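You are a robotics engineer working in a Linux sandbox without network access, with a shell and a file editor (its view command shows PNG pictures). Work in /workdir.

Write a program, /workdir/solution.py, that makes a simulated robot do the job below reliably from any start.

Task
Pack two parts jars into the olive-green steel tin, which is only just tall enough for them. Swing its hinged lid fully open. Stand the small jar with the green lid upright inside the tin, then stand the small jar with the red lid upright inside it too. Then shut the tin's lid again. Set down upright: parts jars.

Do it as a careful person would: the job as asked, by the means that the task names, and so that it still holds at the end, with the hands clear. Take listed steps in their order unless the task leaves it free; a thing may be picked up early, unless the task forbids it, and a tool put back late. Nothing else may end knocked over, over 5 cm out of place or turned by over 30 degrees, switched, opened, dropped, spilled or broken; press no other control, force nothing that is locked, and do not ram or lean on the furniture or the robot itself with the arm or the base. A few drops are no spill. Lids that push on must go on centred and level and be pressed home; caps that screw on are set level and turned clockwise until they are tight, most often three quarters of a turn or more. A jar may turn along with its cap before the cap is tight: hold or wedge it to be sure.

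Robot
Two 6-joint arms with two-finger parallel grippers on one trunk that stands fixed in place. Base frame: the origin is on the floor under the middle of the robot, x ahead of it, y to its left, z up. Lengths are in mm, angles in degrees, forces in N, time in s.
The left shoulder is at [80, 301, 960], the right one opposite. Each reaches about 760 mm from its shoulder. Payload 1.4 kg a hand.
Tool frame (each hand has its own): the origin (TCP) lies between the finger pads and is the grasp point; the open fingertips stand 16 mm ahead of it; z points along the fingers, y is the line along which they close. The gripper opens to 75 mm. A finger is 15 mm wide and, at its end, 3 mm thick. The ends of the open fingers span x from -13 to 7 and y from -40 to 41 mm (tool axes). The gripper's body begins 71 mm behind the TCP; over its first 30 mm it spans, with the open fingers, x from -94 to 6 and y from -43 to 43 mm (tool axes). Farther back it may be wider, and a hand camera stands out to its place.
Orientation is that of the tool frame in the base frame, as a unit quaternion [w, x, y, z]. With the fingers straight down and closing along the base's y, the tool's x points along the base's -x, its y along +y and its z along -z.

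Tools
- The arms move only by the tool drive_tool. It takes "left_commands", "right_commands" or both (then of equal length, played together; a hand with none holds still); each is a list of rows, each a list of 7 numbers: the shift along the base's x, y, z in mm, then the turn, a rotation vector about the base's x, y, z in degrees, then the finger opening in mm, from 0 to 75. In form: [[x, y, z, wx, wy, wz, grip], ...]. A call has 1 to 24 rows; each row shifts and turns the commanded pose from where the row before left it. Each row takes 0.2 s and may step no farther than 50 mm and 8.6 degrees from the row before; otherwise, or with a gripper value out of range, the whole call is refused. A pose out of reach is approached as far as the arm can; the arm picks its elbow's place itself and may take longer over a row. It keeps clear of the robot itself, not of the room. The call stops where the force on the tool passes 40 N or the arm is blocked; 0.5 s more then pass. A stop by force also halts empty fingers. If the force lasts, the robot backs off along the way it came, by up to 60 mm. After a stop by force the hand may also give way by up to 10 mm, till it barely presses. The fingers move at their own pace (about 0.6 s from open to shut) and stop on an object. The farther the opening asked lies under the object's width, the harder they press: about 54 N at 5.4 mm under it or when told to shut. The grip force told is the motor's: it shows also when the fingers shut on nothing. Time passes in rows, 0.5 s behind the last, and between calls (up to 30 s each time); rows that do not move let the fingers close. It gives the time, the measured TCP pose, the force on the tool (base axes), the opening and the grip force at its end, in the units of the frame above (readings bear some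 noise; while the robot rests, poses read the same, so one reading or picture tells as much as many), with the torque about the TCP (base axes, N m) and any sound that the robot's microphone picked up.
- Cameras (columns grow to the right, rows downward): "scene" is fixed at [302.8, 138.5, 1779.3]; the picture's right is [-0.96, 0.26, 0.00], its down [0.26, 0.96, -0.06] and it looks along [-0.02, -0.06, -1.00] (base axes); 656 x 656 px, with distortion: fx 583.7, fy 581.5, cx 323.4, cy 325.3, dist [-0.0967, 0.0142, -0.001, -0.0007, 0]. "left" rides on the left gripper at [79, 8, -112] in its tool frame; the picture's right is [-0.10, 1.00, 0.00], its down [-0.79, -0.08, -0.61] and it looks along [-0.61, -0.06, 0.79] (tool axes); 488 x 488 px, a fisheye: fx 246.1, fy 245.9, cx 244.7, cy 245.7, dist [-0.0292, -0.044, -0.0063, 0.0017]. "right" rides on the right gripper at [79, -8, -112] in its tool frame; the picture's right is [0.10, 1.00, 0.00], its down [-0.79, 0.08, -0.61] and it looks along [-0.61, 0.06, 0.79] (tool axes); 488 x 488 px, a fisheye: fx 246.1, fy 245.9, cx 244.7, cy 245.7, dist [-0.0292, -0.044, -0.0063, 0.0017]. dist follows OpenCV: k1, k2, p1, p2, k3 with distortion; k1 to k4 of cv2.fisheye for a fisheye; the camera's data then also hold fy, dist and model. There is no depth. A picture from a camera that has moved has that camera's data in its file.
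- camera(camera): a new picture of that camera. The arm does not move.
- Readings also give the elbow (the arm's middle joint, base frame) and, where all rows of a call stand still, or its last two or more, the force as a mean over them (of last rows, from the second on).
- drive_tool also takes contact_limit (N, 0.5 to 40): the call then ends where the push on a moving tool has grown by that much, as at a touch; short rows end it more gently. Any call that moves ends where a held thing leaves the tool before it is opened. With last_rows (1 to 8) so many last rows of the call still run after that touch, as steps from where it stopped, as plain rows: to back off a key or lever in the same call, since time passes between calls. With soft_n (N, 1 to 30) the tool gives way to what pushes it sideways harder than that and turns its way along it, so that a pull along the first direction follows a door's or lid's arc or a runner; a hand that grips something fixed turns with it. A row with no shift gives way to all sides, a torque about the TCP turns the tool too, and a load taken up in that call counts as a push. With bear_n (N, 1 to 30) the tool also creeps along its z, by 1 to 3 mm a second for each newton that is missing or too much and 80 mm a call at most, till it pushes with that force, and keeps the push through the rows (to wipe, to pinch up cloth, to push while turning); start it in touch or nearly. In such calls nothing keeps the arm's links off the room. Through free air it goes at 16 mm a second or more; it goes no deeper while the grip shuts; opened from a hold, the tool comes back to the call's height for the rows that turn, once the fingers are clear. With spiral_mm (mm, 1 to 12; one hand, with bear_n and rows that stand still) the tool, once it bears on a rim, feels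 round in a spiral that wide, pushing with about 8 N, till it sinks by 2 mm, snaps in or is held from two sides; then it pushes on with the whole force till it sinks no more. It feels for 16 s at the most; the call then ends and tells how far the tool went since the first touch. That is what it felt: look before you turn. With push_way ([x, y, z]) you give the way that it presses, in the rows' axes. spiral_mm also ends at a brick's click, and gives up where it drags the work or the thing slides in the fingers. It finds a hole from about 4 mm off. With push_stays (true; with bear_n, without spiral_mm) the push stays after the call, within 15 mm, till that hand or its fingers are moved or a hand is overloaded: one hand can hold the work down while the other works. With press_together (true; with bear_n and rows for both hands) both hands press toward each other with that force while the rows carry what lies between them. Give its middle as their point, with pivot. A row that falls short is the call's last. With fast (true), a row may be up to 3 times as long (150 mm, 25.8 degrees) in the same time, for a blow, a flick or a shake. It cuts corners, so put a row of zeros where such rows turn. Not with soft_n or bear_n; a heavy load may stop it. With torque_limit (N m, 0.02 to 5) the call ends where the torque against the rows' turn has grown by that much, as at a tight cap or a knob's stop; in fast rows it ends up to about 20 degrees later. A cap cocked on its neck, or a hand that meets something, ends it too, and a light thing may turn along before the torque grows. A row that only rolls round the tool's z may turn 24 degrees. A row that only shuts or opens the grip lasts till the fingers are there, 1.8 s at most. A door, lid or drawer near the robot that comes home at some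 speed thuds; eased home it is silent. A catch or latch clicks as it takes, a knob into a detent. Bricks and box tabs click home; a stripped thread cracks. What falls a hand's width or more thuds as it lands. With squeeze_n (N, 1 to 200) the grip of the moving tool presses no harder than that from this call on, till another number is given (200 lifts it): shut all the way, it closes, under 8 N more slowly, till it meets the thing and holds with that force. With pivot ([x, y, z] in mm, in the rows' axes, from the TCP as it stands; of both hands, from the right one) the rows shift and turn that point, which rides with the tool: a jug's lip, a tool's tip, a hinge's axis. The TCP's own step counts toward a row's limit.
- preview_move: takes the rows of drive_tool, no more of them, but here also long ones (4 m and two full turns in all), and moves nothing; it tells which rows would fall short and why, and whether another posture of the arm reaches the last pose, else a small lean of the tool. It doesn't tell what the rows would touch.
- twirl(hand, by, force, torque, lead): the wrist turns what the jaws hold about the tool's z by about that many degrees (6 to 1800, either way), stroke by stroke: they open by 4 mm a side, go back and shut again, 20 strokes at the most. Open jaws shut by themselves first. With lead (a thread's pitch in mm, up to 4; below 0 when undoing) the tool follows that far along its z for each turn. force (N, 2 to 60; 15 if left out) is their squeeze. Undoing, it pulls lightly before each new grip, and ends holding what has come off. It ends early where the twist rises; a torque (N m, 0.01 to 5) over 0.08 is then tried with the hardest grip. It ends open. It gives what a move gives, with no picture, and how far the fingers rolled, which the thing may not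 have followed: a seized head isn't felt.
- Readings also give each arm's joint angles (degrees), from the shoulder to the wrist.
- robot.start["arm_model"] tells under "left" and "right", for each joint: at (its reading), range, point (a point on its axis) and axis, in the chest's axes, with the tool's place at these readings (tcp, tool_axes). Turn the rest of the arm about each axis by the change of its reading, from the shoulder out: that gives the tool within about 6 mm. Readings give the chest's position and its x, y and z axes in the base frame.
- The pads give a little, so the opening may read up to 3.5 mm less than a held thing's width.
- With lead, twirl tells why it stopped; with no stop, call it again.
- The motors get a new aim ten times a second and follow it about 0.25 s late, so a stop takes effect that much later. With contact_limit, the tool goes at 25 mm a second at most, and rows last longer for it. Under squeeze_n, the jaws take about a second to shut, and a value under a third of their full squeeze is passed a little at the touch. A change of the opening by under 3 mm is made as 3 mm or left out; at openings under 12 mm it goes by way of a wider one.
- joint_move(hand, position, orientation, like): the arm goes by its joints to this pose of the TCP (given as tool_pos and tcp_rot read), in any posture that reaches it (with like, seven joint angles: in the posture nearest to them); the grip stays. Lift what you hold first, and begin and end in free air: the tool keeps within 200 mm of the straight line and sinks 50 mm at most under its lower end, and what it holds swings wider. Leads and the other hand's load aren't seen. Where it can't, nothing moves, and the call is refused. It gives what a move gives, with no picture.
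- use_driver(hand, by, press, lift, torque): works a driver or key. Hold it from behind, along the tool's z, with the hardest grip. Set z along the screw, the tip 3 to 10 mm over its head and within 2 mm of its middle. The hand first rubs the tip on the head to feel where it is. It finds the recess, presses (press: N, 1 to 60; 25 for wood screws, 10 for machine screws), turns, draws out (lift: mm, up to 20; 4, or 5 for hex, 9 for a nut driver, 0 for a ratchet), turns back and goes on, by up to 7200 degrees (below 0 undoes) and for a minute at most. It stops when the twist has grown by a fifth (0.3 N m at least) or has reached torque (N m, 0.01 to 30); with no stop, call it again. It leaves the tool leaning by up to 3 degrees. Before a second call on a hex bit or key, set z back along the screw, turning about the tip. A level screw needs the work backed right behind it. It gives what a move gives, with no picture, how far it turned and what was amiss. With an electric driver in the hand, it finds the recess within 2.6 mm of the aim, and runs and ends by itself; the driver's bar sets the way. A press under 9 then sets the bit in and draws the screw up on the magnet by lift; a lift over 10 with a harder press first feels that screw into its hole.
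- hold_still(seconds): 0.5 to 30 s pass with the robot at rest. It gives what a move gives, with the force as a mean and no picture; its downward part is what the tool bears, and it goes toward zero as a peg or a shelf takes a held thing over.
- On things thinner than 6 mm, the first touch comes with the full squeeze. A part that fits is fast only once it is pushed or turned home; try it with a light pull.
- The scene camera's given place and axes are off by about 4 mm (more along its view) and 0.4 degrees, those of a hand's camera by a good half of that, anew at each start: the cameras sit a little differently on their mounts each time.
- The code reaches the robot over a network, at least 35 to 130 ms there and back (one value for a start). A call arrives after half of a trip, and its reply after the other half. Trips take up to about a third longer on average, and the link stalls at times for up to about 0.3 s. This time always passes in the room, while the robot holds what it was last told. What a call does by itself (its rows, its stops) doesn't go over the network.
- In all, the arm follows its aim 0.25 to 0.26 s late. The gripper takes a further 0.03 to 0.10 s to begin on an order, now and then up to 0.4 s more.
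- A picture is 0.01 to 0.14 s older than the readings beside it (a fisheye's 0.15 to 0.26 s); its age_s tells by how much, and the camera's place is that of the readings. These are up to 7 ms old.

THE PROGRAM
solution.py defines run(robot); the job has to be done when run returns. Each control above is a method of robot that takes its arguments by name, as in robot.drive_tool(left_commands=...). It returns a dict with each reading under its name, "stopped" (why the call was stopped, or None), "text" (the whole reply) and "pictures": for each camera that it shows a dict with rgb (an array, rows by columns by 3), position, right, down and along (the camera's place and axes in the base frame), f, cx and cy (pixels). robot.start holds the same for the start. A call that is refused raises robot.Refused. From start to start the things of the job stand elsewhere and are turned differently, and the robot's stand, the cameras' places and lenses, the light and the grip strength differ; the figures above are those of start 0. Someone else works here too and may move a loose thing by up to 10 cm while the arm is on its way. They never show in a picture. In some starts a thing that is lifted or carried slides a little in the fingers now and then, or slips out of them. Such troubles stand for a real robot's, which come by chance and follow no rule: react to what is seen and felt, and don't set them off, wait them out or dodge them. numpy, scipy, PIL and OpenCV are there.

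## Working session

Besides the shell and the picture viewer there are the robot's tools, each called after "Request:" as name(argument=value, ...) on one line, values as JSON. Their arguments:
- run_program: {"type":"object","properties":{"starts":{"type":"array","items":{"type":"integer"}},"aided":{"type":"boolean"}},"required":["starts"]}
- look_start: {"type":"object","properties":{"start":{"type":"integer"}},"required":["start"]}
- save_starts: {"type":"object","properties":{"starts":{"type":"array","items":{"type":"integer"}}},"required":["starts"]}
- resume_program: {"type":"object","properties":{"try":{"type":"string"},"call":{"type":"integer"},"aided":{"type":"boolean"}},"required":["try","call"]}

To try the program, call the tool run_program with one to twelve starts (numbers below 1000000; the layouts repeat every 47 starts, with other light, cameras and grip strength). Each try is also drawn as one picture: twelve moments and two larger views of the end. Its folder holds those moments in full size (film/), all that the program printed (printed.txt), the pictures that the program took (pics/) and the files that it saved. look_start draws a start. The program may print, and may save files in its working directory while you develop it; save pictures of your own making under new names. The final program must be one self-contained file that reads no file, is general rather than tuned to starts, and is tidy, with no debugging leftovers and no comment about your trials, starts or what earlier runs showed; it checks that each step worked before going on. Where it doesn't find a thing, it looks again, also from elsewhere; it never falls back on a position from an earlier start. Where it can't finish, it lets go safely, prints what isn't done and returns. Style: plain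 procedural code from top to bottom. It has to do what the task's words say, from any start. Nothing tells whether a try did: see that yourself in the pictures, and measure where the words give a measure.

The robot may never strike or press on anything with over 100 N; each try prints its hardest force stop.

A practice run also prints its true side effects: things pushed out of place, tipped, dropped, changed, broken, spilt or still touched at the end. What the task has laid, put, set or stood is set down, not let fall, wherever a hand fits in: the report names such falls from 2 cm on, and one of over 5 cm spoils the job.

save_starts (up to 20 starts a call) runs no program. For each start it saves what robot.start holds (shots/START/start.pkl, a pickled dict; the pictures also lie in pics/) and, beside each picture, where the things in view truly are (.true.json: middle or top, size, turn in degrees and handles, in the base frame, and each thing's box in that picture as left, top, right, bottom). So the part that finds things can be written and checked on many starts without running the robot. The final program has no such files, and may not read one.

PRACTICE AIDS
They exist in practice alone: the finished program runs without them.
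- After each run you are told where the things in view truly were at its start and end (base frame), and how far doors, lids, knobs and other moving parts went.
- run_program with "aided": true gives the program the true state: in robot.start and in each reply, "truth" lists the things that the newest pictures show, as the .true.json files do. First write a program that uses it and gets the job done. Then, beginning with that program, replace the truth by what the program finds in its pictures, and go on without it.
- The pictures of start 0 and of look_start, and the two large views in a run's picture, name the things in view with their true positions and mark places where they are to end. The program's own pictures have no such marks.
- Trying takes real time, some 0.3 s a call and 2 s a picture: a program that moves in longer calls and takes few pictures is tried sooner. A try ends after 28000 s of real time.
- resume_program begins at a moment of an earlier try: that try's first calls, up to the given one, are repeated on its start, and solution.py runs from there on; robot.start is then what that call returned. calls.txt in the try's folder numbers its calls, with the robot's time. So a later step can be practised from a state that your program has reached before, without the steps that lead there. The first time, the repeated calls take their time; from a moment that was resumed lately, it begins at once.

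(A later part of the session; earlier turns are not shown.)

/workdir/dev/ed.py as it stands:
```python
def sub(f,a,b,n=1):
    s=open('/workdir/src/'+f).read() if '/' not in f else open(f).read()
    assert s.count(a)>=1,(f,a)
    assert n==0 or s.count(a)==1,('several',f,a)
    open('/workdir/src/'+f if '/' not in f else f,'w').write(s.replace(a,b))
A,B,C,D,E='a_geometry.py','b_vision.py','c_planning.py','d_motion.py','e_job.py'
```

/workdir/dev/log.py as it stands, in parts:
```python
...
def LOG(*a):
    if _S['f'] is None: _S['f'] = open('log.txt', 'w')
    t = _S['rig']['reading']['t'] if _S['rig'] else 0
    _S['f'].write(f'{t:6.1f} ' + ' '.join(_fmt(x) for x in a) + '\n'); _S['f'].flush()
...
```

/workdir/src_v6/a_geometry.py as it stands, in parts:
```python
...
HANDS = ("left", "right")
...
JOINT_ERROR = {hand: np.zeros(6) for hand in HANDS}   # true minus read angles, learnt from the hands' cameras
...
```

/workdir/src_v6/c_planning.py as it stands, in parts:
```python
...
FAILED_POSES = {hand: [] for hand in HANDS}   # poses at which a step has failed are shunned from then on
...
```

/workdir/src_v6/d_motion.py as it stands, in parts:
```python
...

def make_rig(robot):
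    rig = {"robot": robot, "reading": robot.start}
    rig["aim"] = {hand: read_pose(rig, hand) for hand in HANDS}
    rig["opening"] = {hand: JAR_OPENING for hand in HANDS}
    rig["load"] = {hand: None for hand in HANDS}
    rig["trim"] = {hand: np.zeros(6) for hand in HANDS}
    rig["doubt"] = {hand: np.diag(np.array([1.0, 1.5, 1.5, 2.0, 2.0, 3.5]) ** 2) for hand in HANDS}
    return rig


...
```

Request:
run_program(starts=[68314,222829,355558,750689,923039,349076])

```text
start 68314: the program ran to its end; ended at 206 s after 112 calls; force stops 0; side effects: none; picture: runs/032_start68314/film.png
truly, at the start (base frame, mm): battery tin lid middle [285.0, -128.0, 814.0], turned to -0.0 degrees (shut 0.0, open 100.0); M5 parts jar middle [260.0, -343.0, 777.0], turned -90.0 degrees; M3 parts jar middle [260.0, -3.0, 777.0], turned -90.0 degrees; blue jar lid middle [280.0, -453.0, 802.0], turned -90.0 degrees; green jar lid middle [260.0, -343.0, 802.0], turned -90.0 degrees; M2 parts jar middle [280.0, -453.0, 777.0], turned -90.0 degrees; yellow battery middle [445.0, -450.0, 768.0], turned -90.0 degrees; battery checker middle [465.0, -350.0, 766.0], turned 0.0 degrees; yellow battery black lead middle [443.0, -551.0, 758.0]; yellow battery red lead middle [451.0, -551.0, 762.0]; soldering iron cord middle [508.0, 357.0, 756.0]; charge lead plug middle [512.0, -386.0, 754.0], turned -180.0 degrees; blue battery middle [535.0, -450.0, 766.0], turned -90.0 degrees; circuit board middle [475.0, 105.0, 756.0], turned -84.0 degrees; yellow battery plug middle [449.0, -626.0, 754.0], turned -180.0 degrees; radio pitch stick middle [526.0, -236.0, 814.0], turned to -0.0 degrees (shut -25.0, open 25.0)
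truly, at the end (base frame, mm): battery tin lid middle [276.0, -138.0, 814.0], turned to -0.0 degrees (shut 0.0, open 100.0); M5 parts jar middle [304.0, -157.0, 779.0], turned 171.0 degrees; steel battery tin top [272.0, -143.0, 752.0], turned 142.0 degrees; M3 parts jar middle [249.0, -117.0, 779.0], turned -178.0 degrees; blue jar lid middle [280.0, -453.0, 802.0], turned -90.0 degrees; M2 parts jar middle [280.0, -453.0, 777.0], turned -90.0 degrees; yellow battery middle [445.0, -450.0, 768.0], turned -90.0 degrees; yellow battery black lead middle [443.0, -551.0, 758.0]; yellow battery red lead middle [451.0, -551.0, 762.0]; battery checker middle [465.0, -350.0, 766.0], turned 0.0 degrees; green jar lid middle [304.0, -157.0, 804.0], turned 171.0 degrees; soldering iron cord middle [508.0, 357.0, 756.0]; charge lead plug middle [512.0, -386.0, 754.0], turned -180.0 degrees; yellow battery plug middle [449.0, -626.0, 754.0], turned -180.0 degrees; blue battery middle [535.0, -450.0, 766.0], turned -90.0 degrees; red jar lid middle [249.0, -117.0, 804.0], turned -178.0 degrees
truly, parts that move: battery tin lid turns from 0 (shut) to 100 (open) degrees: -0 at the start, -0 to 98.4 on the way, -0 at the end; radio pitch stick turns from -25 (shut) to 25 (open) degrees: -0 at the start, -0 to -0 on the way, -0 at the end; radio throttle stick turns from -25 (shut) to 25 (open) degrees: -25 at the start, -25 to -25 on the way, -25 at the end; radio yaw gimbal turns from -25 (shut) to 25 (open) degrees: 0 at the start, 0 to 0 on the way, 0 at the end; radio power button slides from 0 (shut) to 2 (open) mm: -0 at the start, -0 to -0 on the way, -0 at the end; radio roll gimbal turns from -25 (shut) to 25 (open) degrees: 0 at the start, 0 to 0 on the way, 0 at the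 end; radio arm switch turns from -20 (shut) to 20 (open) degrees: -20 at the start, -20 to -20 on the way, -20 at the end
Done: both jars stand in the tin and its lid is shut.

start 222829: the program ran to its end; ended at 328 s after 175 calls; force stops 0; side effects: none; picture: runs/032_start222829/film.png
truly, at the start (base frame, mm): battery tin lid middle [580.0, -44.0, 814.0], turned to -0.0 degrees (shut 0.0, open 100.0); M5 parts jar middle [610.0, -190.0, 777.0], turned -90.0 degrees; M3 parts jar middle [610.0, 150.0, 777.0], turned -90.0 degrees; green jar lid middle [610.0, -190.0, 802.0], turned -90.0 degrees; steel battery tin middle [574.0, -43.0, 781.0], turned 77.0 degrees; red jar lid middle [610.0, 150.0, 802.0], turned -90.0 degrees; blue jar lid middle [630.0, -300.0, 802.0], turned -90.0 degrees; M2 parts jar middle [630.0, -300.0, 777.0], turned -90.0 degrees
truly, at the end (base frame, mm): battery tin lid middle [575.0, -40.0, 814.0], turned to -0.0 degrees (shut 0.0, open 100.0); M5 parts jar middle [572.0, -80.0, 779.0], turned -12.0 degrees; M3 parts jar middle [586.0, -8.0, 779.0], turned -119.0 degrees; blue jar lid middle [630.0, -300.0, 802.0], turned -90.0 degrees
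truly, parts that move: battery tin lid turns from 0 (shut) to 100 (open) degrees: -0 at the start, -0 to 99.9 on the way, -0 at the end; radio pitch stick turns from -25 (shut) to 25 (open) degrees: -0 at the start, -0 to -0 on the way, -0 at the end; radio power button slides from 0 (shut) to 2 (open) mm: -0 at the start, -0 to -0 on the way, -0 at the end; radio roll gimbal turns from -25 (shut) to 25 (open) degrees: 0 at the start, 0 to 0 on the way, 0 at the end; radio yaw gimbal turns from -25 (shut) to 25 (open) degrees: 0 at the start, 0 to 0 on the way, 0 at the end; radio throttle stick turns from -25 (shut) to 25 (open) degrees: -25 at the start, -25 to -25 on the way, -25 at the end; radio arm switch turns from -20 (shut) to 20 (open) degrees: -20 at the start, -20 to -20 on the way, -20 at the end
Done: both jars stand in the tin and its lid is shut.

start 355558: the program ran to its end; ended at 251 s after 138 calls; force stops 0; side effects: none; picture: runs/032_start355558/film.png
truly, at the start (base frame, mm): battery tin lid middle [451.0, -29.0, 814.0], turned to -0.0 degrees (shut 0.0, open 100.0); M5 parts jar middle [621.0, -100.0, 777.0], turned -45.0 degrees; M3 parts jar middle [380.0, 140.0, 777.0], turned -45.0 degrees; red jar lid middle [380.0, 140.0, 802.0], turned -45.0 degrees; steel battery tin middle [447.0, -25.0, 781.0], turned 51.0 degrees; parts dish middle [447.0, 309.0, 762.0], turned -45.0 degrees; radio throttle stick middle [536.0, 262.0, 811.0], turned to -25.0 degrees (shut -25.0, open 25.0); circuit board middle [385.0, 357.0, 756.0], turned -53.0 degrees; radio yaw gimbal middle [544.0, 270.0, 788.0], turned to 0.0 degrees (shut -25.0, open 25.0); circuit board middle [332.0, 410.0, 756.0], turned -39.0 degrees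; radio power button middle [574.0, 235.0, 792.0], slid to -0.0 (shut 0.0, open 2.0); radio controller middle [579.0, 240.0, 774.0], turned -45.0 degrees; green jar lid middle [621.0, -100.0, 802.0], turned -45.0 degrees; radio pitch stick middle [609.0, 205.0, 814.0], turned to -0.0 degrees (shut -25.0, open 25.0); radio arm switch middle [559.0, 302.0, 803.0], turned to -20.0 degrees (shut -20.0, open 20.0); radio roll gimbal middle [609.0, 205.0, 788.0], turned to 0.0 degrees (shut -25.0, open 25.0)
truly, at the end (base frame, mm): battery tin lid middle [447.0, -25.0, 814.0], turned to -0.0 degrees (shut 0.0, open 100.0); steel battery tin top [443.0, -21.0, 752.0], turned 51.0 degrees; circuit board middle [332.0, 410.0, 756.0], turned -39.0 degrees; circuit board middle [385.0, 357.0, 756.0], turned -53.0 degrees; nail brush middle [484.0, 463.0, 767.0], turned 35.0 degrees; parts dish middle [447.0, 309.0, 762.0], turned -45.0 degrees; insulating tape middle [537.0, 396.0, 759.0], turned -45.0 degrees; radio throttle stick middle [536.0, 262.0, 811.0], turned to -25.0 degrees (shut -25.0, open 25.0); radio arm switch middle [559.0, 302.0, 803.0], turned to -20.0 degrees (shut -20.0, open 20.0); radio yaw gimbal middle [544.0, 270.0, 788.0], turned to 0.0 degrees (shut -25.0, open 25.0); radio power button middle [574.0, 235.0, 792.0], slid to -0.0 (shut 0.0, open 2.0)
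truly, parts that move: battery tin lid turns from 0 (shut) to 100 (open) degrees: -0 at the start, -0 to 100 on the way, -0 at the end; radio throttle stick turns from -25 (shut) to 25 (open) degrees: -25 at the start, -25 to -25 on the way, -25 at the end; radio yaw gimbal turns from -25 (shut) to 25 (open) degrees: 0 at the start, 0 to 0 on the way, 0 at the end; radio power button slides from 0 (shut) to 2 (open) mm: -0 at the start, -0 to -0 on the way, -0 at the end; radio pitch stick turns from -25 (shut) to 25 (open) degrees: -0 at the start, -0 to -0 on the way, -0 at the end; radio arm switch turns from -20 (shut) to 20 (open) degrees: -20 at the start, -20 to -20 on the way, -20 at the end; radio roll gimbal turns from -25 (shut) to 25 (open) degrees: 0 at the start, 0 to 0 on the way, 0 at the end; soldering station switch turns from -20 (shut) to 20 (open) degrees: -20 at the start, -20 to -20 on the way, -20 at the end
Done: both jars stand in the tin and its lid is shut.

start 750689: the program ran to its end; ended at 361 s after 176 calls; force stops 0; side effects: none; picture: runs/032_start750689/film.png
truly, at the start (base frame, mm): battery tin lid middle [421.0, 21.0, 814.0], turned to -0.0 degrees (shut 0.0, open 100.0); M5 parts jar middle [516.0, -77.0, 777.0], turned -45.0 degrees; M3 parts jar middle [275.0, 163.0, 777.0], turned -45.0 degrees; red jar lid middle [275.0, 163.0, 802.0], turned -45.0 degrees; steel battery tin middle [426.0, 22.0, 781.0], turned -79.0 degrees; green jar lid middle [516.0, -77.0, 802.0], turned -45.0 degrees; radio throttle stick middle [536.0, 262.0, 811.0], turned to -25.0 degrees (shut -25.0, open 25.0); parts dish middle [447.0, 309.0, 762.0], turned -45.0 degrees; circuit board middle [385.0,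 357.0, 756.0], turned -53.0 degrees; radio yaw gimbal middle [544.0, 270.0, 788.0], turned to 0.0 degrees (shut -25.0, open 25.0); radio power button middle [574.0, 235.0, 792.0], slid to -0.0 (shut 0.0, open 2.0); circuit board middle [332.0, 410.0, 756.0], turned -39.0 degrees; radio controller middle [579.0, 240.0, 774.0], turned -45.0 degrees; radio pitch stick middle [609.0, 205.0, 814.0], turned to -0.0 degrees (shut -25.0, open 25.0); radio roll gimbal middle [609.0, 205.0, 788.0], turned to 0.0 degrees (shut -25.0, open 25.0); blue jar lid middle [607.0, -140.0, 802.0], turned -45.0 degrees
truly, at the end (base frame, mm): battery tin lid middle [420.0, 19.0, 814.0], turned to -0.0 degrees (shut 0.0, open 100.0); steel battery tin top [426.0, 20.0, 752.0], turned -78.0 degrees; circuit board middle [332.0, 410.0, 756.0], turned -39.0 degrees; circuit board middle [385.0, 357.0, 756.0], turned -53.0 degrees; solder wire tube middle [419.0, 501.0, 757.0], turned 25.0 degrees; iron stand middle [339.0, 580.0, 775.0], turned -45.0 degrees; nail brush middle [484.0, 463.0, 767.0], turned 35.0 degrees; soldering iron cord middle [178.0, 612.0, 756.0]; parts dish middle [447.0, 309.0, 762.0], turned -45.0 degrees; brass wool middle [477.0, 598.0, 769.0], slid to -0.0 (shut 0.0, open 7.0); brass wool tip cleaner middle [477.0, 598.0, 761.0], turned -45.0 degrees; insulating tape middle [537.0, 396.0, 759.0], turned -45.0 degrees; radio throttle stick middle [536.0, 262.0, 811.0], turned to -25.0 degrees (shut -25.0, open 25.0); radio yaw gimbal middle [544.0, 270.0, 788.0], turned to 0.0 degrees (shut -25.0, open 25.0); radio power button middle [574.0, 235.0, 792.0], slid to -0.0 (shut 0.0, open 2.0); radio controller middle [579.0, 240.0, 774.0], turned -45.0 degrees
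truly, parts that move: battery tin lid turns from 0 (shut) to 100 (open) degrees: -0 at the start, -0 to 100 on the way, -0 at the end; radio throttle stick turns from -25 (shut) to 25 (open) degrees: -25 at the start, -25 to -25 on the way, -25 at the end; radio yaw gimbal turns from -25 (shut) to 25 (open) degrees: 0 at the start, 0 to 0 on the way, 0 at the end; radio power button slides from 0 (shut) to 2 (open) mm: -0 at the start, -0 to -0 on the way, -0 at the end; radio pitch stick turns from -25 (shut) to 25 (open) degrees: -0 at the start, -0 to -0 on the way, -0 at the end; radio roll gimbal turns from -25 (shut) to 25 (open) degrees: 0 at the start, 0 to 0 on the way, 0 at the end; soldering station switch turns from -20 (shut) to 20 (open) degrees: -20 at the start, -20 to -20 on the way, -20 at the end; brass wool slides from 0 (shut) to 7 (open) mm: -0 at the start, -0 to -0 on the way, -0 at the end
Done: both jars stand in the tin and its lid is shut.

start 923039: the program ran to its end; ended at 366 s after 198 calls; force stops 0; side effects: none; picture: runs/032_start923039/film.png
truly, at the start (base frame, mm): battery tin lid middle [377.0, 124.0, 814.0], turned to -0.0 degrees (shut 0.0, open 100.0); M5 parts jar middle [495.0, -56.0, 777.0], turned -45.0 degrees; M3 parts jar middle [254.0, 184.0, 777.0], turned -45.0 degrees; red jar lid middle [254.0, 184.0, 802.0], turned -45.0 degrees; parts dish middle [412.0, 345.0, 762.0], turned -45.0 degrees; circuit board middle [350.0, 393.0, 756.0], turned -53.0 degrees; radio yaw gimbal middle [509.0, 306.0, 788.0], turned to 0.0 degrees (shut -25.0, open 25.0); circuit board middle [297.0, 446.0, 756.0], turned -39.0 degrees; steel battery tin middle [373.0, 129.0, 781.0], turned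 39.0 degrees; green jar lid middle [495.0, -56.0, 802.0], turned -45.0 degrees; radio controller middle [543.0, 275.0, 774.0], turned -45.0 degrees; radio pitch stick middle [574.0, 241.0, 814.0], turned to -0.0 degrees (shut -25.0, open 25.0); insulating tape middle [502.0, 432.0, 759.0], turned -45.0 degrees; nail brush middle [449.0, 499.0, 767.0], turned 35.0 degrees; radio roll gimbal middle [574.0, 241.0, 788.0], turned to 0.0 degrees (shut -25.0, open 25.0); solder wire tube middle [384.0, 537.0, 757.0], turned 25.0 degrees
truly, at the end (base frame, mm): battery tin lid middle [382.0, 123.0, 814.0], turned to -0.0 degrees (shut 0.0, open 100.0); circuit board middle [297.0, 446.0, 756.0], turned -39.0 degrees; circuit board middle [350.0, 393.0, 756.0], turned -53.0 degrees; soldering iron middle [313.0, 624.0, 790.0], turned 45.0 degrees; solder wire tube middle [384.0, 537.0, 757.0], turned 25.0 degrees; iron stand middle [304.0, 615.0, 775.0], turned -45.0 degrees; parts dish middle [412.0, 345.0, 762.0], turned -45.0 degrees; nail brush middle [449.0, 499.0, 767.0], turned 35.0 degrees; soldering iron cord middle [143.0, 647.0, 756.0]; radio throttle stick middle [501.0, 297.0, 811.0], turned to -25.0 degrees (shut -25.0, open 25.0); insulating tape middle [502.0, 432.0, 759.0], turned -45.0 degrees; radio arm switch middle [523.0, 337.0, 803.0], turned to -20.0 degrees (shut -20.0, open 20.0); radio yaw gimbal middle [509.0, 306.0, 788.0], turned to 0.0 degrees (shut -25.0, open 25.0); brass wool middle [442.0, 633.0, 769.0], slid to -0.0 (shut 0.0, open 7.0); brass wool tip cleaner middle [442.0, 633.0, 761.0], turned -45.0 degrees; radio power button middle [539.0, 270.0, 792.0], slid to -0.0 (shut 0.0, open 2.0)
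truly, parts that move: battery tin lid turns from 0 (shut) to 100 (open) degrees: -0 at the start, -0 to 100 on the way, -0 at the end; radio yaw gimbal turns from -25 (shut) to 25 (open) degrees: 0 at the start, 0 to 0 on the way, 0 at the end; radio pitch stick turns from -25 (shut) to 25 (open) degrees: -0 at the start, -0 to -0 on the way, -0 at the end; radio roll gimbal turns from -25 (shut) to 25 (open) degrees: 0 at the start, 0 to 0 on the way, 0 at the end; brass wool slides from 0 (shut) to 7 (open) mm: -0 at the start, -0 to -0 on the way, -0 at the end; soldering station switch turns from -20 (shut) to 20 (open) degrees: -20 at the start, -20 to -20 on the way, -20 at the end; radio throttle stick turns from -25 (shut) to 25 (open) degrees: -25 at the start, -25 to -25 on the way, -25 at the end; radio arm switch turns from -20 (shut) to 20 (open) degrees: -20 at the start, -20 to -20 on the way, -20 at the end
Done: both jars stand in the tin and its lid is shut.

start 349076: the program ran to its end; ended at 336 s after 181 calls; force stops 0; side effects: none; picture: runs/032_start349076/film.png
truly, at the start (base frame, mm): battery tin lid middle [527.0, 51.0, 814.0], turned to -0.0 degrees (shut 0.0, open 100.0); M5 parts jar middle [641.0, -80.0, 777.0], turned -45.0 degrees; M3 parts jar middle [401.0, 161.0, 777.0], turned -45.0 degrees; red jar lid middle [401.0, 161.0, 802.0], turned -45.0 degrees; steel battery tin middle [533.0, 50.0, 781.0], turned -100.0 degrees; parts dish middle [483.0, 345.0, 762.0], turned -45.0 degrees; circuit board middle [421.0, 393.0, 756.0], turned -53.0 degrees; radio yaw gimbal middle [580.0, 306.0, 788.0], turned to 0.0 degrees (shut -25.0, open 25.0); circuit board middle [368.0, 446.0, 756.0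], turned -39.0 degrees; green jar lid middle [641.0, -80.0, 802.0], turned -45.0 degrees; radio power button middle [609.0, 270.0, 792.0], slid to -0.0 (shut 0.0, open 2.0); radio controller middle [614.0, 275.0, 774.0], turned -45.0 degrees; radio pitch stick middle [645.0, 241.0, 814.0], turned to -0.0 degrees (shut -25.0, open 25.0); radio roll gimbal middle [645.0, 241.0, 788.0], turned to 0.0 degrees (shut -25.0, open 25.0)
truly, at the end (base frame, mm): battery tin lid middle [526.0, 50.0, 814.0], turned to -0.0 degrees (shut 0.0, open 100.0); steel battery tin top [532.0, 49.0, 752.0], turned -101.0 degrees; circuit board middle [368.0, 446.0, 756.0], turned -39.0 degrees; soldering iron middle [384.0, 624.0, 790.0], turned 45.0 degrees; circuit board middle [421.0, 393.0, 756.0], turned -53.0 degrees; solder wire tube middle [455.0, 537.0, 757.0], turned 25.0 degrees; iron stand middle [375.0, 615.0, 775.0], turned -45.0 degrees; soldering iron cord middle [213.0, 647.0, 756.0]; parts dish middle [483.0, 345.0, 762.0], turned -45.0 degrees; nail brush middle [520.0, 499.0, 767.0], turned 35.0 degrees; radio throttle stick middle [571.0, 297.0, 811.0], turned to -25.0 degrees (shut -25.0, open 25.0); brass wool middle [512.0, 633.0, 769.0], slid to -0.0 (shut 0.0, open 7.0); insulating tape middle [573.0, 432.0, 759.0], turned -45.0 degrees; brass wool tip cleaner middle [512.0, 633.0, 761.0], turned -45.0 degrees; radio yaw gimbal middle [580.0, 306.0, 788.0], turned to 0.0 degrees (shut -25.0, open 25.0); soldering station middle [374.0, 799.0, 785.0], turned -45.0 degrees
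truly, parts that move: battery tin lid turns from 0 (shut) to 100 (open) degrees: -0 at the start, -0 to 97.3 on the way, -0 at the end; radio yaw gimbal turns from -25 (shut) to 25 (open) degrees: 0 at the start, 0 to 0 on the way, 0 at the end; radio power button slides from 0 (shut) to 2 (open) mm: -0 at the start, -0 to -0 on the way, -0 at the end; radio pitch stick turns from -25 (shut) to 25 (open) degrees: -0 at the start, -0 to -0 on the way, -0 at the end; radio roll gimbal turns from -25 (shut) to 25 (open) degrees: 0 at the start, 0 to 0 on the way, 0 at the end; soldering station switch turns from -20 (shut) to 20 (open) degrees: -20 at the start, -20 to -20 on the way, -20 at the end; brass wool slides from 0 (shut) to 7 (open) mm: -0 at the start, -0 to -0 on the way, -0 at the end; radio throttle stick turns from -25 (shut) to 25 (open) degrees: -25 at the start, -25 to -25 on the way, -25 at the end
Done: both jars stand in the tin and its lid is shut.
```

```bash
cd /workdir; python3 dev/brief.py runs/032_*
```

```text
032_start222829 . S pin@57 [NOTE settle missed 5.71] [NOTE joint_move] led@73 . S pin@108 led@121 . S [NOTE transfer green right 1.00 stand_in_tin 45.00] gri43.6@157 low43.5@178 . S [NOTE transfer red left 0.85 stand_in_tin 45.00] gri43.2@214 low43.2@232 . S pin@264 led@278 [HEARD heard: thud] . S pin@306 led@317 . S END 328.3 cpu 78.84
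032_start349076 . S pin@56 led@63 . S pin@97 led@112 . S pin@140 led@145 . S [NOTE transfer green right 0.66 stand_in_tin 40.00] gri43.5@179 low43.5@195 . S [NOTE transfer red left 0.39 stand_in_tin 25.00] gri43.6@230 low43.6@245 . S pin@272 [HEARD heard: thud] led@284 . S pin@318 led@324 . S END 335.8 cpu 44.93
032_start355558 . S pin@33 led@48 . S pin@86 led@90 . S [NOTE transfer green right 0.54 stand_in_tin 35.00] gri44.4@126 low44.4@140 . S [NOTE transfer red right 0.36 stand_in_tin 20.00] gri44.9@176 low44.9@192 . S pin@223 led@238 [HEARD heard: thud] . S END 250.7 cpu 13.48
032_start68314 . S pin@27 led@49 . S [NOTE transfer green right 0.29 stand_in_tin 15.00] gri44.1@81 low44.1@98 . S [NOTE transfer red right 0.18 stand_in_tin -0.00] gri44.5@131 low44.5@146 . S pin@177 led@195 [HEARD heard: thud] . S END 205.4 cpu 12.47
032_start750689 . S pin@53 led@59 . . S pin@109 led@121 . . S [NOTE transfer green left 0.57 stand_in_tin 35.00] jar?0.67@166.5 gri44.8@176 low44.8@191 . . S [NOTE transfer red left 0.09 stand_in_tin 15.00] jar?0.79@234.6 gri44.8@249 low44.8@265 . S pin@298 [HEARD heard: thud] led@308 . S pin@340 led@349 . S END 360.9 cpu 49.32
032_start923039 . S pin@55 led@67 . S pin@107 led@120 . S pin@153 led@169 . S [NOTE transfer green left 0.43 stand_in_tin 25.00] gri44.8@206 low44.8@221 . S [NOTE transfer red left 0.46 stand_in_tin -10.00] gri44.4@255 low44.1@271 . S pin@303 led@320 . S pin@346 led@357 . S END 366.3 cpu 62.61
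```

View /workdir/runs/032_start923039/film.png

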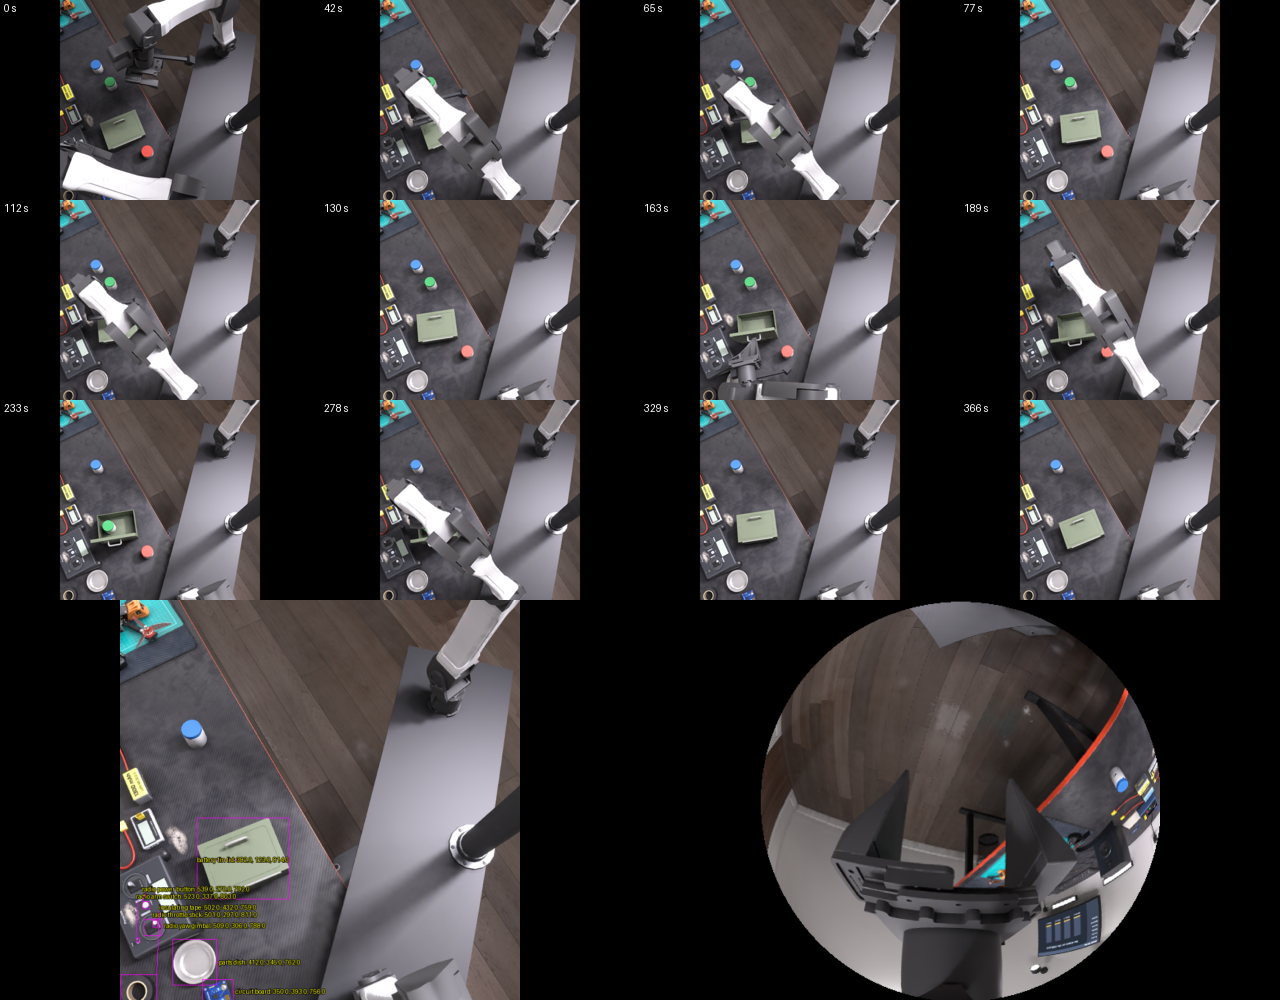

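```bash
cd /workdir && python3 - <<'EOF'
import glob,re,numpy as np
n=0
for f in sorted(glob.glob('runs/*/log.txt')):
    txt=open(f).read()
    if 'FAULT' in txt: continue
    n+=1
    last={}
    for l in txt.splitlines():
        if ' survey ' in l:
            for c,v in re.findall(r'(green|red|blue):\[([^\]]*)\]',l):
                p=np.array(v.split(),float)
                if c in last and np.linalg.norm((p-last[c])[:2])>22: print(f,l[:7],c,last[c],p)
                last[c]=p
        if ' grip ' in l or 'NOTE transfer' in l and False: 
            last.pop('green',None) if 'green' in last else last.pop('red',None)
            packed=True
        if ' lowered ' in l or ' led ' in l and 'green' in last and False: pass
        if ' grip ' in l: last={k:v for k,v in last.items() if k=='blue'}
print(n)
EOF
grep -n "survey\|tin place\|led " runs/032_start923039/log.txt | cut -c1-150; grep -n "survey\|locate_tin\|led " runs/032_start355558/log.txt | cut -c1-120 | head -14
```

```text
runs/009_start9/log.txt  171.1  green [510.7  56.8 808.5] [475.3  -2.7 808.5]
runs/009_start9/log.txt  171.1  red [448.1  79.2 809.1] [498.2  59.8 809.1]
runs/010_start16/log.txt  295.7  green [350.9  84.8 809.8] [363.7  46.2 809.8]
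runs/010_start16/log.txt  295.7  red [397.  124.1 807.5] [384.6 103.  807.5]
runs/010_start17/log.txt   57.8  red [253.3 185.7 808. ] [236.7 202.4 808. ]
runs/010_start2/log.txt  376.7  green [534.4 -81.2 808.5] [563.7 -73.9 808.5]
runs/010_start2/log.txt  376.7  red [561.9 -23.6 808.4] [587.7 -14.8 808.4]
runs/012_start25/log.txt  386.7  green [555.5  14.6 808. ] [578.8   8.9 808. ]
runs/012_start25/log.txt  386.7  red [585.4  73.6 808. ] [622.2  58.9 808. ]
runs/012_start34/log.txt  256.9  red [493.   87.5 808. ] [517.1 118.5 808. ]
runs/021_start165489/log.txt  214.4  red [643.9 124.6 808. ] [613.3 146.4 808. ]
runs/021_start170329/log.txt  277.9  green [643.2 -90.5 808. ] [882.7   6.1 808. ]
runs/021_start170329/log.txt  309.6  green [882.7   6.1 808. ] [642.5 -90.9 808. ]
runs/021_start170329/log.txt  598.1  red [405. 165. 808.] [390.4 148.2 808. ]
runs/021_start25548/log.txt  317.9  green [ 609.8 -140.2  808. ] [ 635.1 -152.3  808. ]
runs/021_start25548/log.txt  317.9  red [ 534.3 -119.1  808. ] [ 559.1 -133.   808. ]
runs/026_start165489/log.txt  397.2  green [546.9 -83.1 808. ] [573.5 -79.  808. ]
runs/026_start165489/log.txt  397.2  red [541.2  -4.8 808. ] [586.5  -1.6 808. ]
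runs/026_start170329/log.txt  451.4  red [508.2  64.8 806.1] [531.9  97.9 806.1]
runs/028_start222829/log.txt  414.9  green [529.9 -82.1 808. ] [572.3 -76.3 808. ]
runs/028_start222829/log.txt  414.9  red [550.1 -20.3 808. ] [590.7 -14.  808. ]
runs/028_start332673/log.txt  295.7  red [485.5  56.5 808. ] [510.3  29.5 808. ]
runs/028_start480412/log.txt  318.6  green [555.1  19.2 808. ] [579.8  13.9 808. ]
runs/028_start480412/log.txt  318.6  red [583.   76.1 808. ] [620.3  62.6 808. ]
runs/028_start78571/log.txt  303.4  red [479.3  89.3 808. ] [508.4 113.4 808. ]
runs/032_start222829/log.txt  328.3  green [548.3 -83.4 808. ] [572.7 -79.4 808. ]
runs/032_start222829/log.txt  328.3  red [543.9 -10.1 808. ] [587.4  -7.5 808. ]
runs/032_start349076/log.txt  335.8  green [482.6  24.2 808. ] [510.5  14.9 808. ]
runs/032_start750689/log.txt  360.9  green [477.1  -5.3 808. ] [434.6 -13.  808. ]
runs/032_start923039/log.txt  366.3  green [432.9 122.9 808. ] [406.8 137.1 808. ]
78
4:   7.9 survey () ([370. 121.8] 38.52 0.25) {green:[490.4 -64.2 808. ] red:[252.3 177.6 808. ] blue:[ 582. -128.5 808. ]} ()
5:   7.9 tin place 3.73
13:  67.6 led True 5.60 [-1.9 3.2 1.7]
18:  77.3 survey () ([381.7 112.7] 24.31 0.38) {green:[490.4 -64.2 808. ] red:[252.4 177.6 808. ] blue:[ 582. -128.4 808. ]} ()
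19:  77.3 tin place 3.32
27: 120.5 led True 5.60 [-4. 0.7 -0.4]
32: 129.7 survey () ([397.2 112.6] 24.29 0.17) {green:[490.3 -64.1 808. ] red:[252.4 177.6 808. ] blue:[ 582. -128.4 808. ]} ()
33: 129.7 tin place 1.29
43: 169.8 led True 5.90 [-1. -0.3 -0.5]
48: 179.8 survey () ([396.9 113.6] 24.96 98.87) {green:[490.3 -64.1 808. ] red:[252.4 177.6 808. ] blue:[ 582. -128.4 808. ]} ()
67: 232.4 survey () ([396.7 113.5] 24.89 98.94) {green:[432.4 122. 808. ] red:[252.4 177.6 808. ] blue:[ 582. -128.4 808. ]} (green)
86: 282.9 survey () ([397. 113.5] 24.92 99.04) {green:[432.7 121.9 808. ] red:[367.6 100.7 808. ] blue:[ 582. -128.4 808. ]} (green red)
94: 320.0 led True 5.90 [ 0. -1.4 3.7]
99: 329.1 survey () ([397.1 114.9] 24.18 0.31) {green:[432.9 122.9 808. ] red:[367.5 102.4 808. ] blue:[ 582. -128.4 808. ]} (green red)
107: 357.3 led True 5.60 [ 2.1 -0.5 -0.6]
112: 366.3 survey () ([374.1 120.6] 38.26 0.19) {green:[406.8 137.1 808. ] red:[348.4 101.3 808. ] blue:[ 582. -128.4 808. ]} (green red)
4:   9.6 survey () ([449.9 -27.6] 50.67 1.08) {green:[ 623.2 -103.1 808. ] red:[383.6 138.6 808. ] blue:[ 715.6 -166.9 8
8:  22.1 locate_tin 0.92 0.90 [0.2 2.7 0. ] [ 0.8 -0.6 -1.7] 0.52
11:  28.0 locate_tin 0.91 0.78 [ 0.4 -0.3 0.5] [ 0.1 -0.1 0.4] 0.59
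14:  44.8 locate_tin 0.97 0.77 [ 0.7 -0.3 -0.6] [-0.2 0.1 0.4] 85.23
15:  48.9 led True 5.70 [ 2.6 -2.8 1.3]
17:  54.0 locate_tin 0.89 0.90 [-0.8 3.5 0.4] [-0.4 -0.5 0.5] 92.88
20:  61.7 survey () ([449.1 -26.4] 51.20 95.74) {green:[ 623.2 -103.1 808. ] red:[383.6 138.6 808. ] blue:[ 715.6 -166.9
23:  70.7 locate_tin 0.90 0.89 [-0.4 1.6 -0.2] [-0.1 -0.2 0.6] 94.85
26:  76.2 locate_tin 0.92 0.87 [ 0.3 -0. 0. ] [-0. 0.3 0. ] 95.39
29:  88.2 locate_tin 0.97 0.78 [-0.5 -0.6 -0.5] [0.2 0.1 0.1] 93.42
30:  90.7 led True 5.70 [1.7 0. 2.1]
32:  96.0 locate_tin 0.87 0.91 [-0.6 4.4 -0. ] [-0.2 -0.1 -0. ] 97.57
35: 103.9 survey () ([445.8 -24. ] 51.07 99.13) {green:[ 623.2 -103.1 808. ] red:[383.6 138.6 808. ] blue:[ 715.6 -166.9
46: 132.3 locate_tin 0.89 0.40 [-7. -2.5 1.6] [-0.7 1.3 -0.8] 99.60
```

```bash
cd /workdir && python3 - <<'EOF'
exec(open('/workdir/dev/ed.py').read())
sub(D, """def make_rig(robot):
    rig =""", """def make_rig(robot):
    for hand in HANDS:
        JOINT_ERROR[hand], FAILED_POSES[hand] = np.zeros(6), []
    rig =""")
EOF
cat > dev/final.sh <<'EOF'
#!/bin/sh
# final build: sources without LOG lines
cd /workdir && cat src/[a-e]_*.py | grep -v '^ *LOG(' | python3 -c "
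import sys,re
print(re.sub(r'\n{4,}', '\n\n\n', sys.stdin.read()).rstrip())" > ${1:-solution.py} && python3 -c "exec(open('${1:-solution.py}').read())"
EOF
chmod +x dev/final.sh; dev/final.sh /tmp/final.py; wc /tmp/final.py; for n in 120 125 130 135; do awk -v n=$n 'length>n' /tmp/final.py | wc -l; done
cat > dev/lint.py <<'EOF'
import ast,sys,builtins
t=ast.parse(open(sys.argv[1]).read())
loads=[n.id for n in ast.walk(t) if isinstance(n,ast.Name) and isinstance(n.ctx,ast.Load)]
top=set()
for n in t.body:
    if isinstance(n,ast.FunctionDef): top.add(n.name)
    elif isinstance(n,ast.Assign): top|={x.id for x in ast.walk(n) if isinstance(x,ast.Name) and isinstance(x.ctx,ast.Store) and x.id.isupper()}
    elif isinstance(n,(ast.Import,ast.ImportFrom)): top|={a.asname or a.name for a in n.names}
print('unused top:',[x for x in top if x not in loads and x!='run'])
for f in t.body:
    if isinstance(f,ast.FunctionDef):
        st={x.id for x in ast.walk(f) if isinstance(x,ast.Name) and isinstance(x.ctx,ast.Store)}|{a.arg for x in ast.walk(f) if isinstance(x,ast.arguments) for a in x.args}
        ld={x.id for x in ast.walk(f) if isinstance(x,ast.Name) and isinstance(x.ctx,ast.Load)}
        if st-ld-{'_'}: print(f.name,'unused',st-ld-{'_'})
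        if ld-st-top-set(dir(builtins)): print(f.name,'UNDEFINED',ld-st-top-set(dir(builtins)))
        if st&top: print(f.name,'shadows',st&top)
EOF
python3 dev/lint.py /tmp/final.py; python3 -c "import black" 2>&1 | tail -1
```

```text
 1523 10222 78253 /tmp/final.py
37
21
8
2
unused top: []
send_rows UNDEFINED {'options'}
ModuleNotFoundError: No module named 'black'
```

```bash
cd /workdir && awk 'length>120 && !/LOG\(/ {print FILENAME":"FNR": "$0}' src/[a-e]_*.py | sed 's#src/##; s#_[a-z]*\.py##'
```

```text
a:118:     bend = np.arccos(np.clip((far ** 2 + high ** 2 - upper ** 2 - fore ** 2) / (2 * upper * fore), -1, np.cos(np.radians(least_bend))))
a:124:     elbow = ARM_BASE[hand] + (20.0 + upper * np.sin(shoulder))[..., None] * out + (upper * np.cos(shoulder))[..., None] * UP
b:130:     parts = parts[~ray_meets_box(eye, parts[:, :3], lid_frame(tin, angle) @ make_pose(ROD), np.array([ROD_HALF + 2, 4, 4]))[0]]
b:150:     parts += [(*r * JAR_RADIUS - depth * UP, *r, *UP, 1) for r in sides for depth in np.linspace(20, 54, int(count * 1.6))]
b:218:         share, strength = (np.where(coloured[:, None], sample(view[colour + kind], lines), sample(view["white" + kind], lines))
b:224:         slope = np.maximum(strength[:, 2:-4] - strength[:, 4:-2], 0) ** 2 * (np.abs(places - places[peak][:, None]) <= 2.0)
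b:326:         guesses += [search_bench(view, "olive", tin_outline, guess, 30, yaws, angles)[1:] for yaws in ((-8, -5), (-2, 0, 2), (5, 8))]
b:377:     guesses = [jar] + [search_bench(view, colour, cap_outline, shifted(jar, rise * UP), span, (0,))[1] for rise in (0, -8, 8)]
c:10: COLUMNS = {hand: [(make_pose(ARM_BASE[side]), np.array([70.0, 0.0, 40.0 if side == hand else 270.0]), True) for side in HANDS]
c:93:     """What speaks against each pose: joints near their ends, narrow gaps, parts down among the clutter, past failures."""
c:96:         cost += 0.6 * np.maximum(1 - turn_between(poses, failed) / 30, 0) * (np.linalg.norm((poses - failed)[..., :3, 3], axis=-1) < 40)
c:121:     rot = tin[:3, :3] @ turn_about([-1, 0, 0], leans) @ turn_about(UP, flip) @ turn_about([0, -1, 0], tilts) @ FINGERS_DOWN
c:136:     extent = abs(end_angle - world["angle"]) + turn_between(end_tin, world["tin"]) + np.linalg.norm(end_tin - world["tin"]) / 2
c:176:                 way = [np.interp(fine, shares, values) for values in (angles, [leans[c] for c in cells], [tilts[c] for c in cells])]
c:203:         total[live] += pose_cost(hand, poses[live], opening, obstacles, good_gap, least_gap, least_room) * 2 / len(stages)
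c:219:     return summed_cost(hand, stages, obstacles_in(world, without=colour, hollow=lift == OVER_RIM), good_gap, least_gap, least_room)
c:242:     others = [into(world["tin"], middle_of(jar)) for name, jar in world["jars"].items() if name != colour and is_inside(world, jar)]
c:287:     return {**world, "tin": tin, "jars": {name: change @ jar if is_inside(world, jar) else jar for name, jar in world["jars"].items()}}
c:315:     """The cost and the transfer of a jar to a spot on the bench from which it can be packed, or where at least it stands."""
c:354:             costs += (turn_between(poses, near) / 30) ** 2 + (np.linalg.norm((poses - near)[..., :2, 3], axis=-1) / 25) ** 2
d:58:     turned = np.linalg.norm(turn_vector(poses[1:, :3, :3] @ poses[:-1, :3, :3].transpose(0, 2, 1)), axis=1) / min(step / 2, 6.0)
d:106:     rows = np.hstack([np.diff(aims[:, :3, 3], axis=0), turn_vector(aims[1:, :3, :3] @ aims[:-1, :3, :3].transpose(0, 2, 1))])
d:107:     parts = np.ceil(np.maximum(np.linalg.norm(rows[:, :3], axis=1) / 48, np.linalg.norm(rows[:, 3:], axis=1) / 8.2) + 1e-9)
d:197:     return drive(rig, hand, path[1:], 30.0) or not rig["reading"]["stopped"] and np.abs(joints_of(rig, hand) - goal).max() < 5
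d:221:     gain = doubt @ effect.T @ np.linalg.inv(effect @ doubt @ effect.T + np.diag(np.array([12, 12, 3, 1.2, 1.2, 1.2]) ** 2))
e:64:             known = colour in jars or colour in held or colour in world["packed"] and (view["from hand"] or world["angle"] < 50)
e:79:         world["packed"] = [colour for colour, jar in world["jars"].items() if colour in expected and stands_in_tin(world, jar)]
e:80:         for place in [tin[0][:3, 3]] + [middle_of(jar) for colour, jar in jars.items() if colour != "blue" and not is_inside(world, jar)]:
e:135:         if not sight_tin(rig, world, hand, look(rig, hand), learn=distance == 60, angle_slack=4.0 if world["angle"] > 3 else 1.0):
e:138:         better = plan_lead(world, world["tin"] @ step, end_angle, (hand,), way[0], least_room=2.5)[2] if distance == 60 else None
e:203:         if jar is None or np.linalg.norm((jar - known)[:3, 3]) > 28 and np.isinf(pick_cost(world, colour, hand, grip[None], 2.5)):
e:236:     lowered = all(settle(rig, hand, shifted(release, h * UP), 2.5) and is_holding(rig, hand) for h in (height, height / 2, 14.0))
e:255:         if not travel(rig, world, hand, nearest_joints(hand, shifted(release, OVER_RIM * UP))) or not is_holding(rig, hand):
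e:263:         in_place = np.linalg.norm((above - pose_of(rig, hand))[:2, 3]) < 14 and turn_between(above, pose_of(rig, hand)) < 11
e:265:             jar = locate_jar(look(rig, hand), colour, world["jars"][colour], 12, (10, 10, 8, 4, 4, 0), outline=cap_outline)
e:266:             if jar is not None and abs(into(world["tin"], jar[:3, 3])[2] - 2 - JAR_HEIGHT) < 8 and stands_in_tin(world, jar):
e:289:         move(rig, hand, [shifted(here, height * UP) for height in np.linspace(0, max(BENCH + 150 - here[2, 3], 0), 5)[1:]])
```

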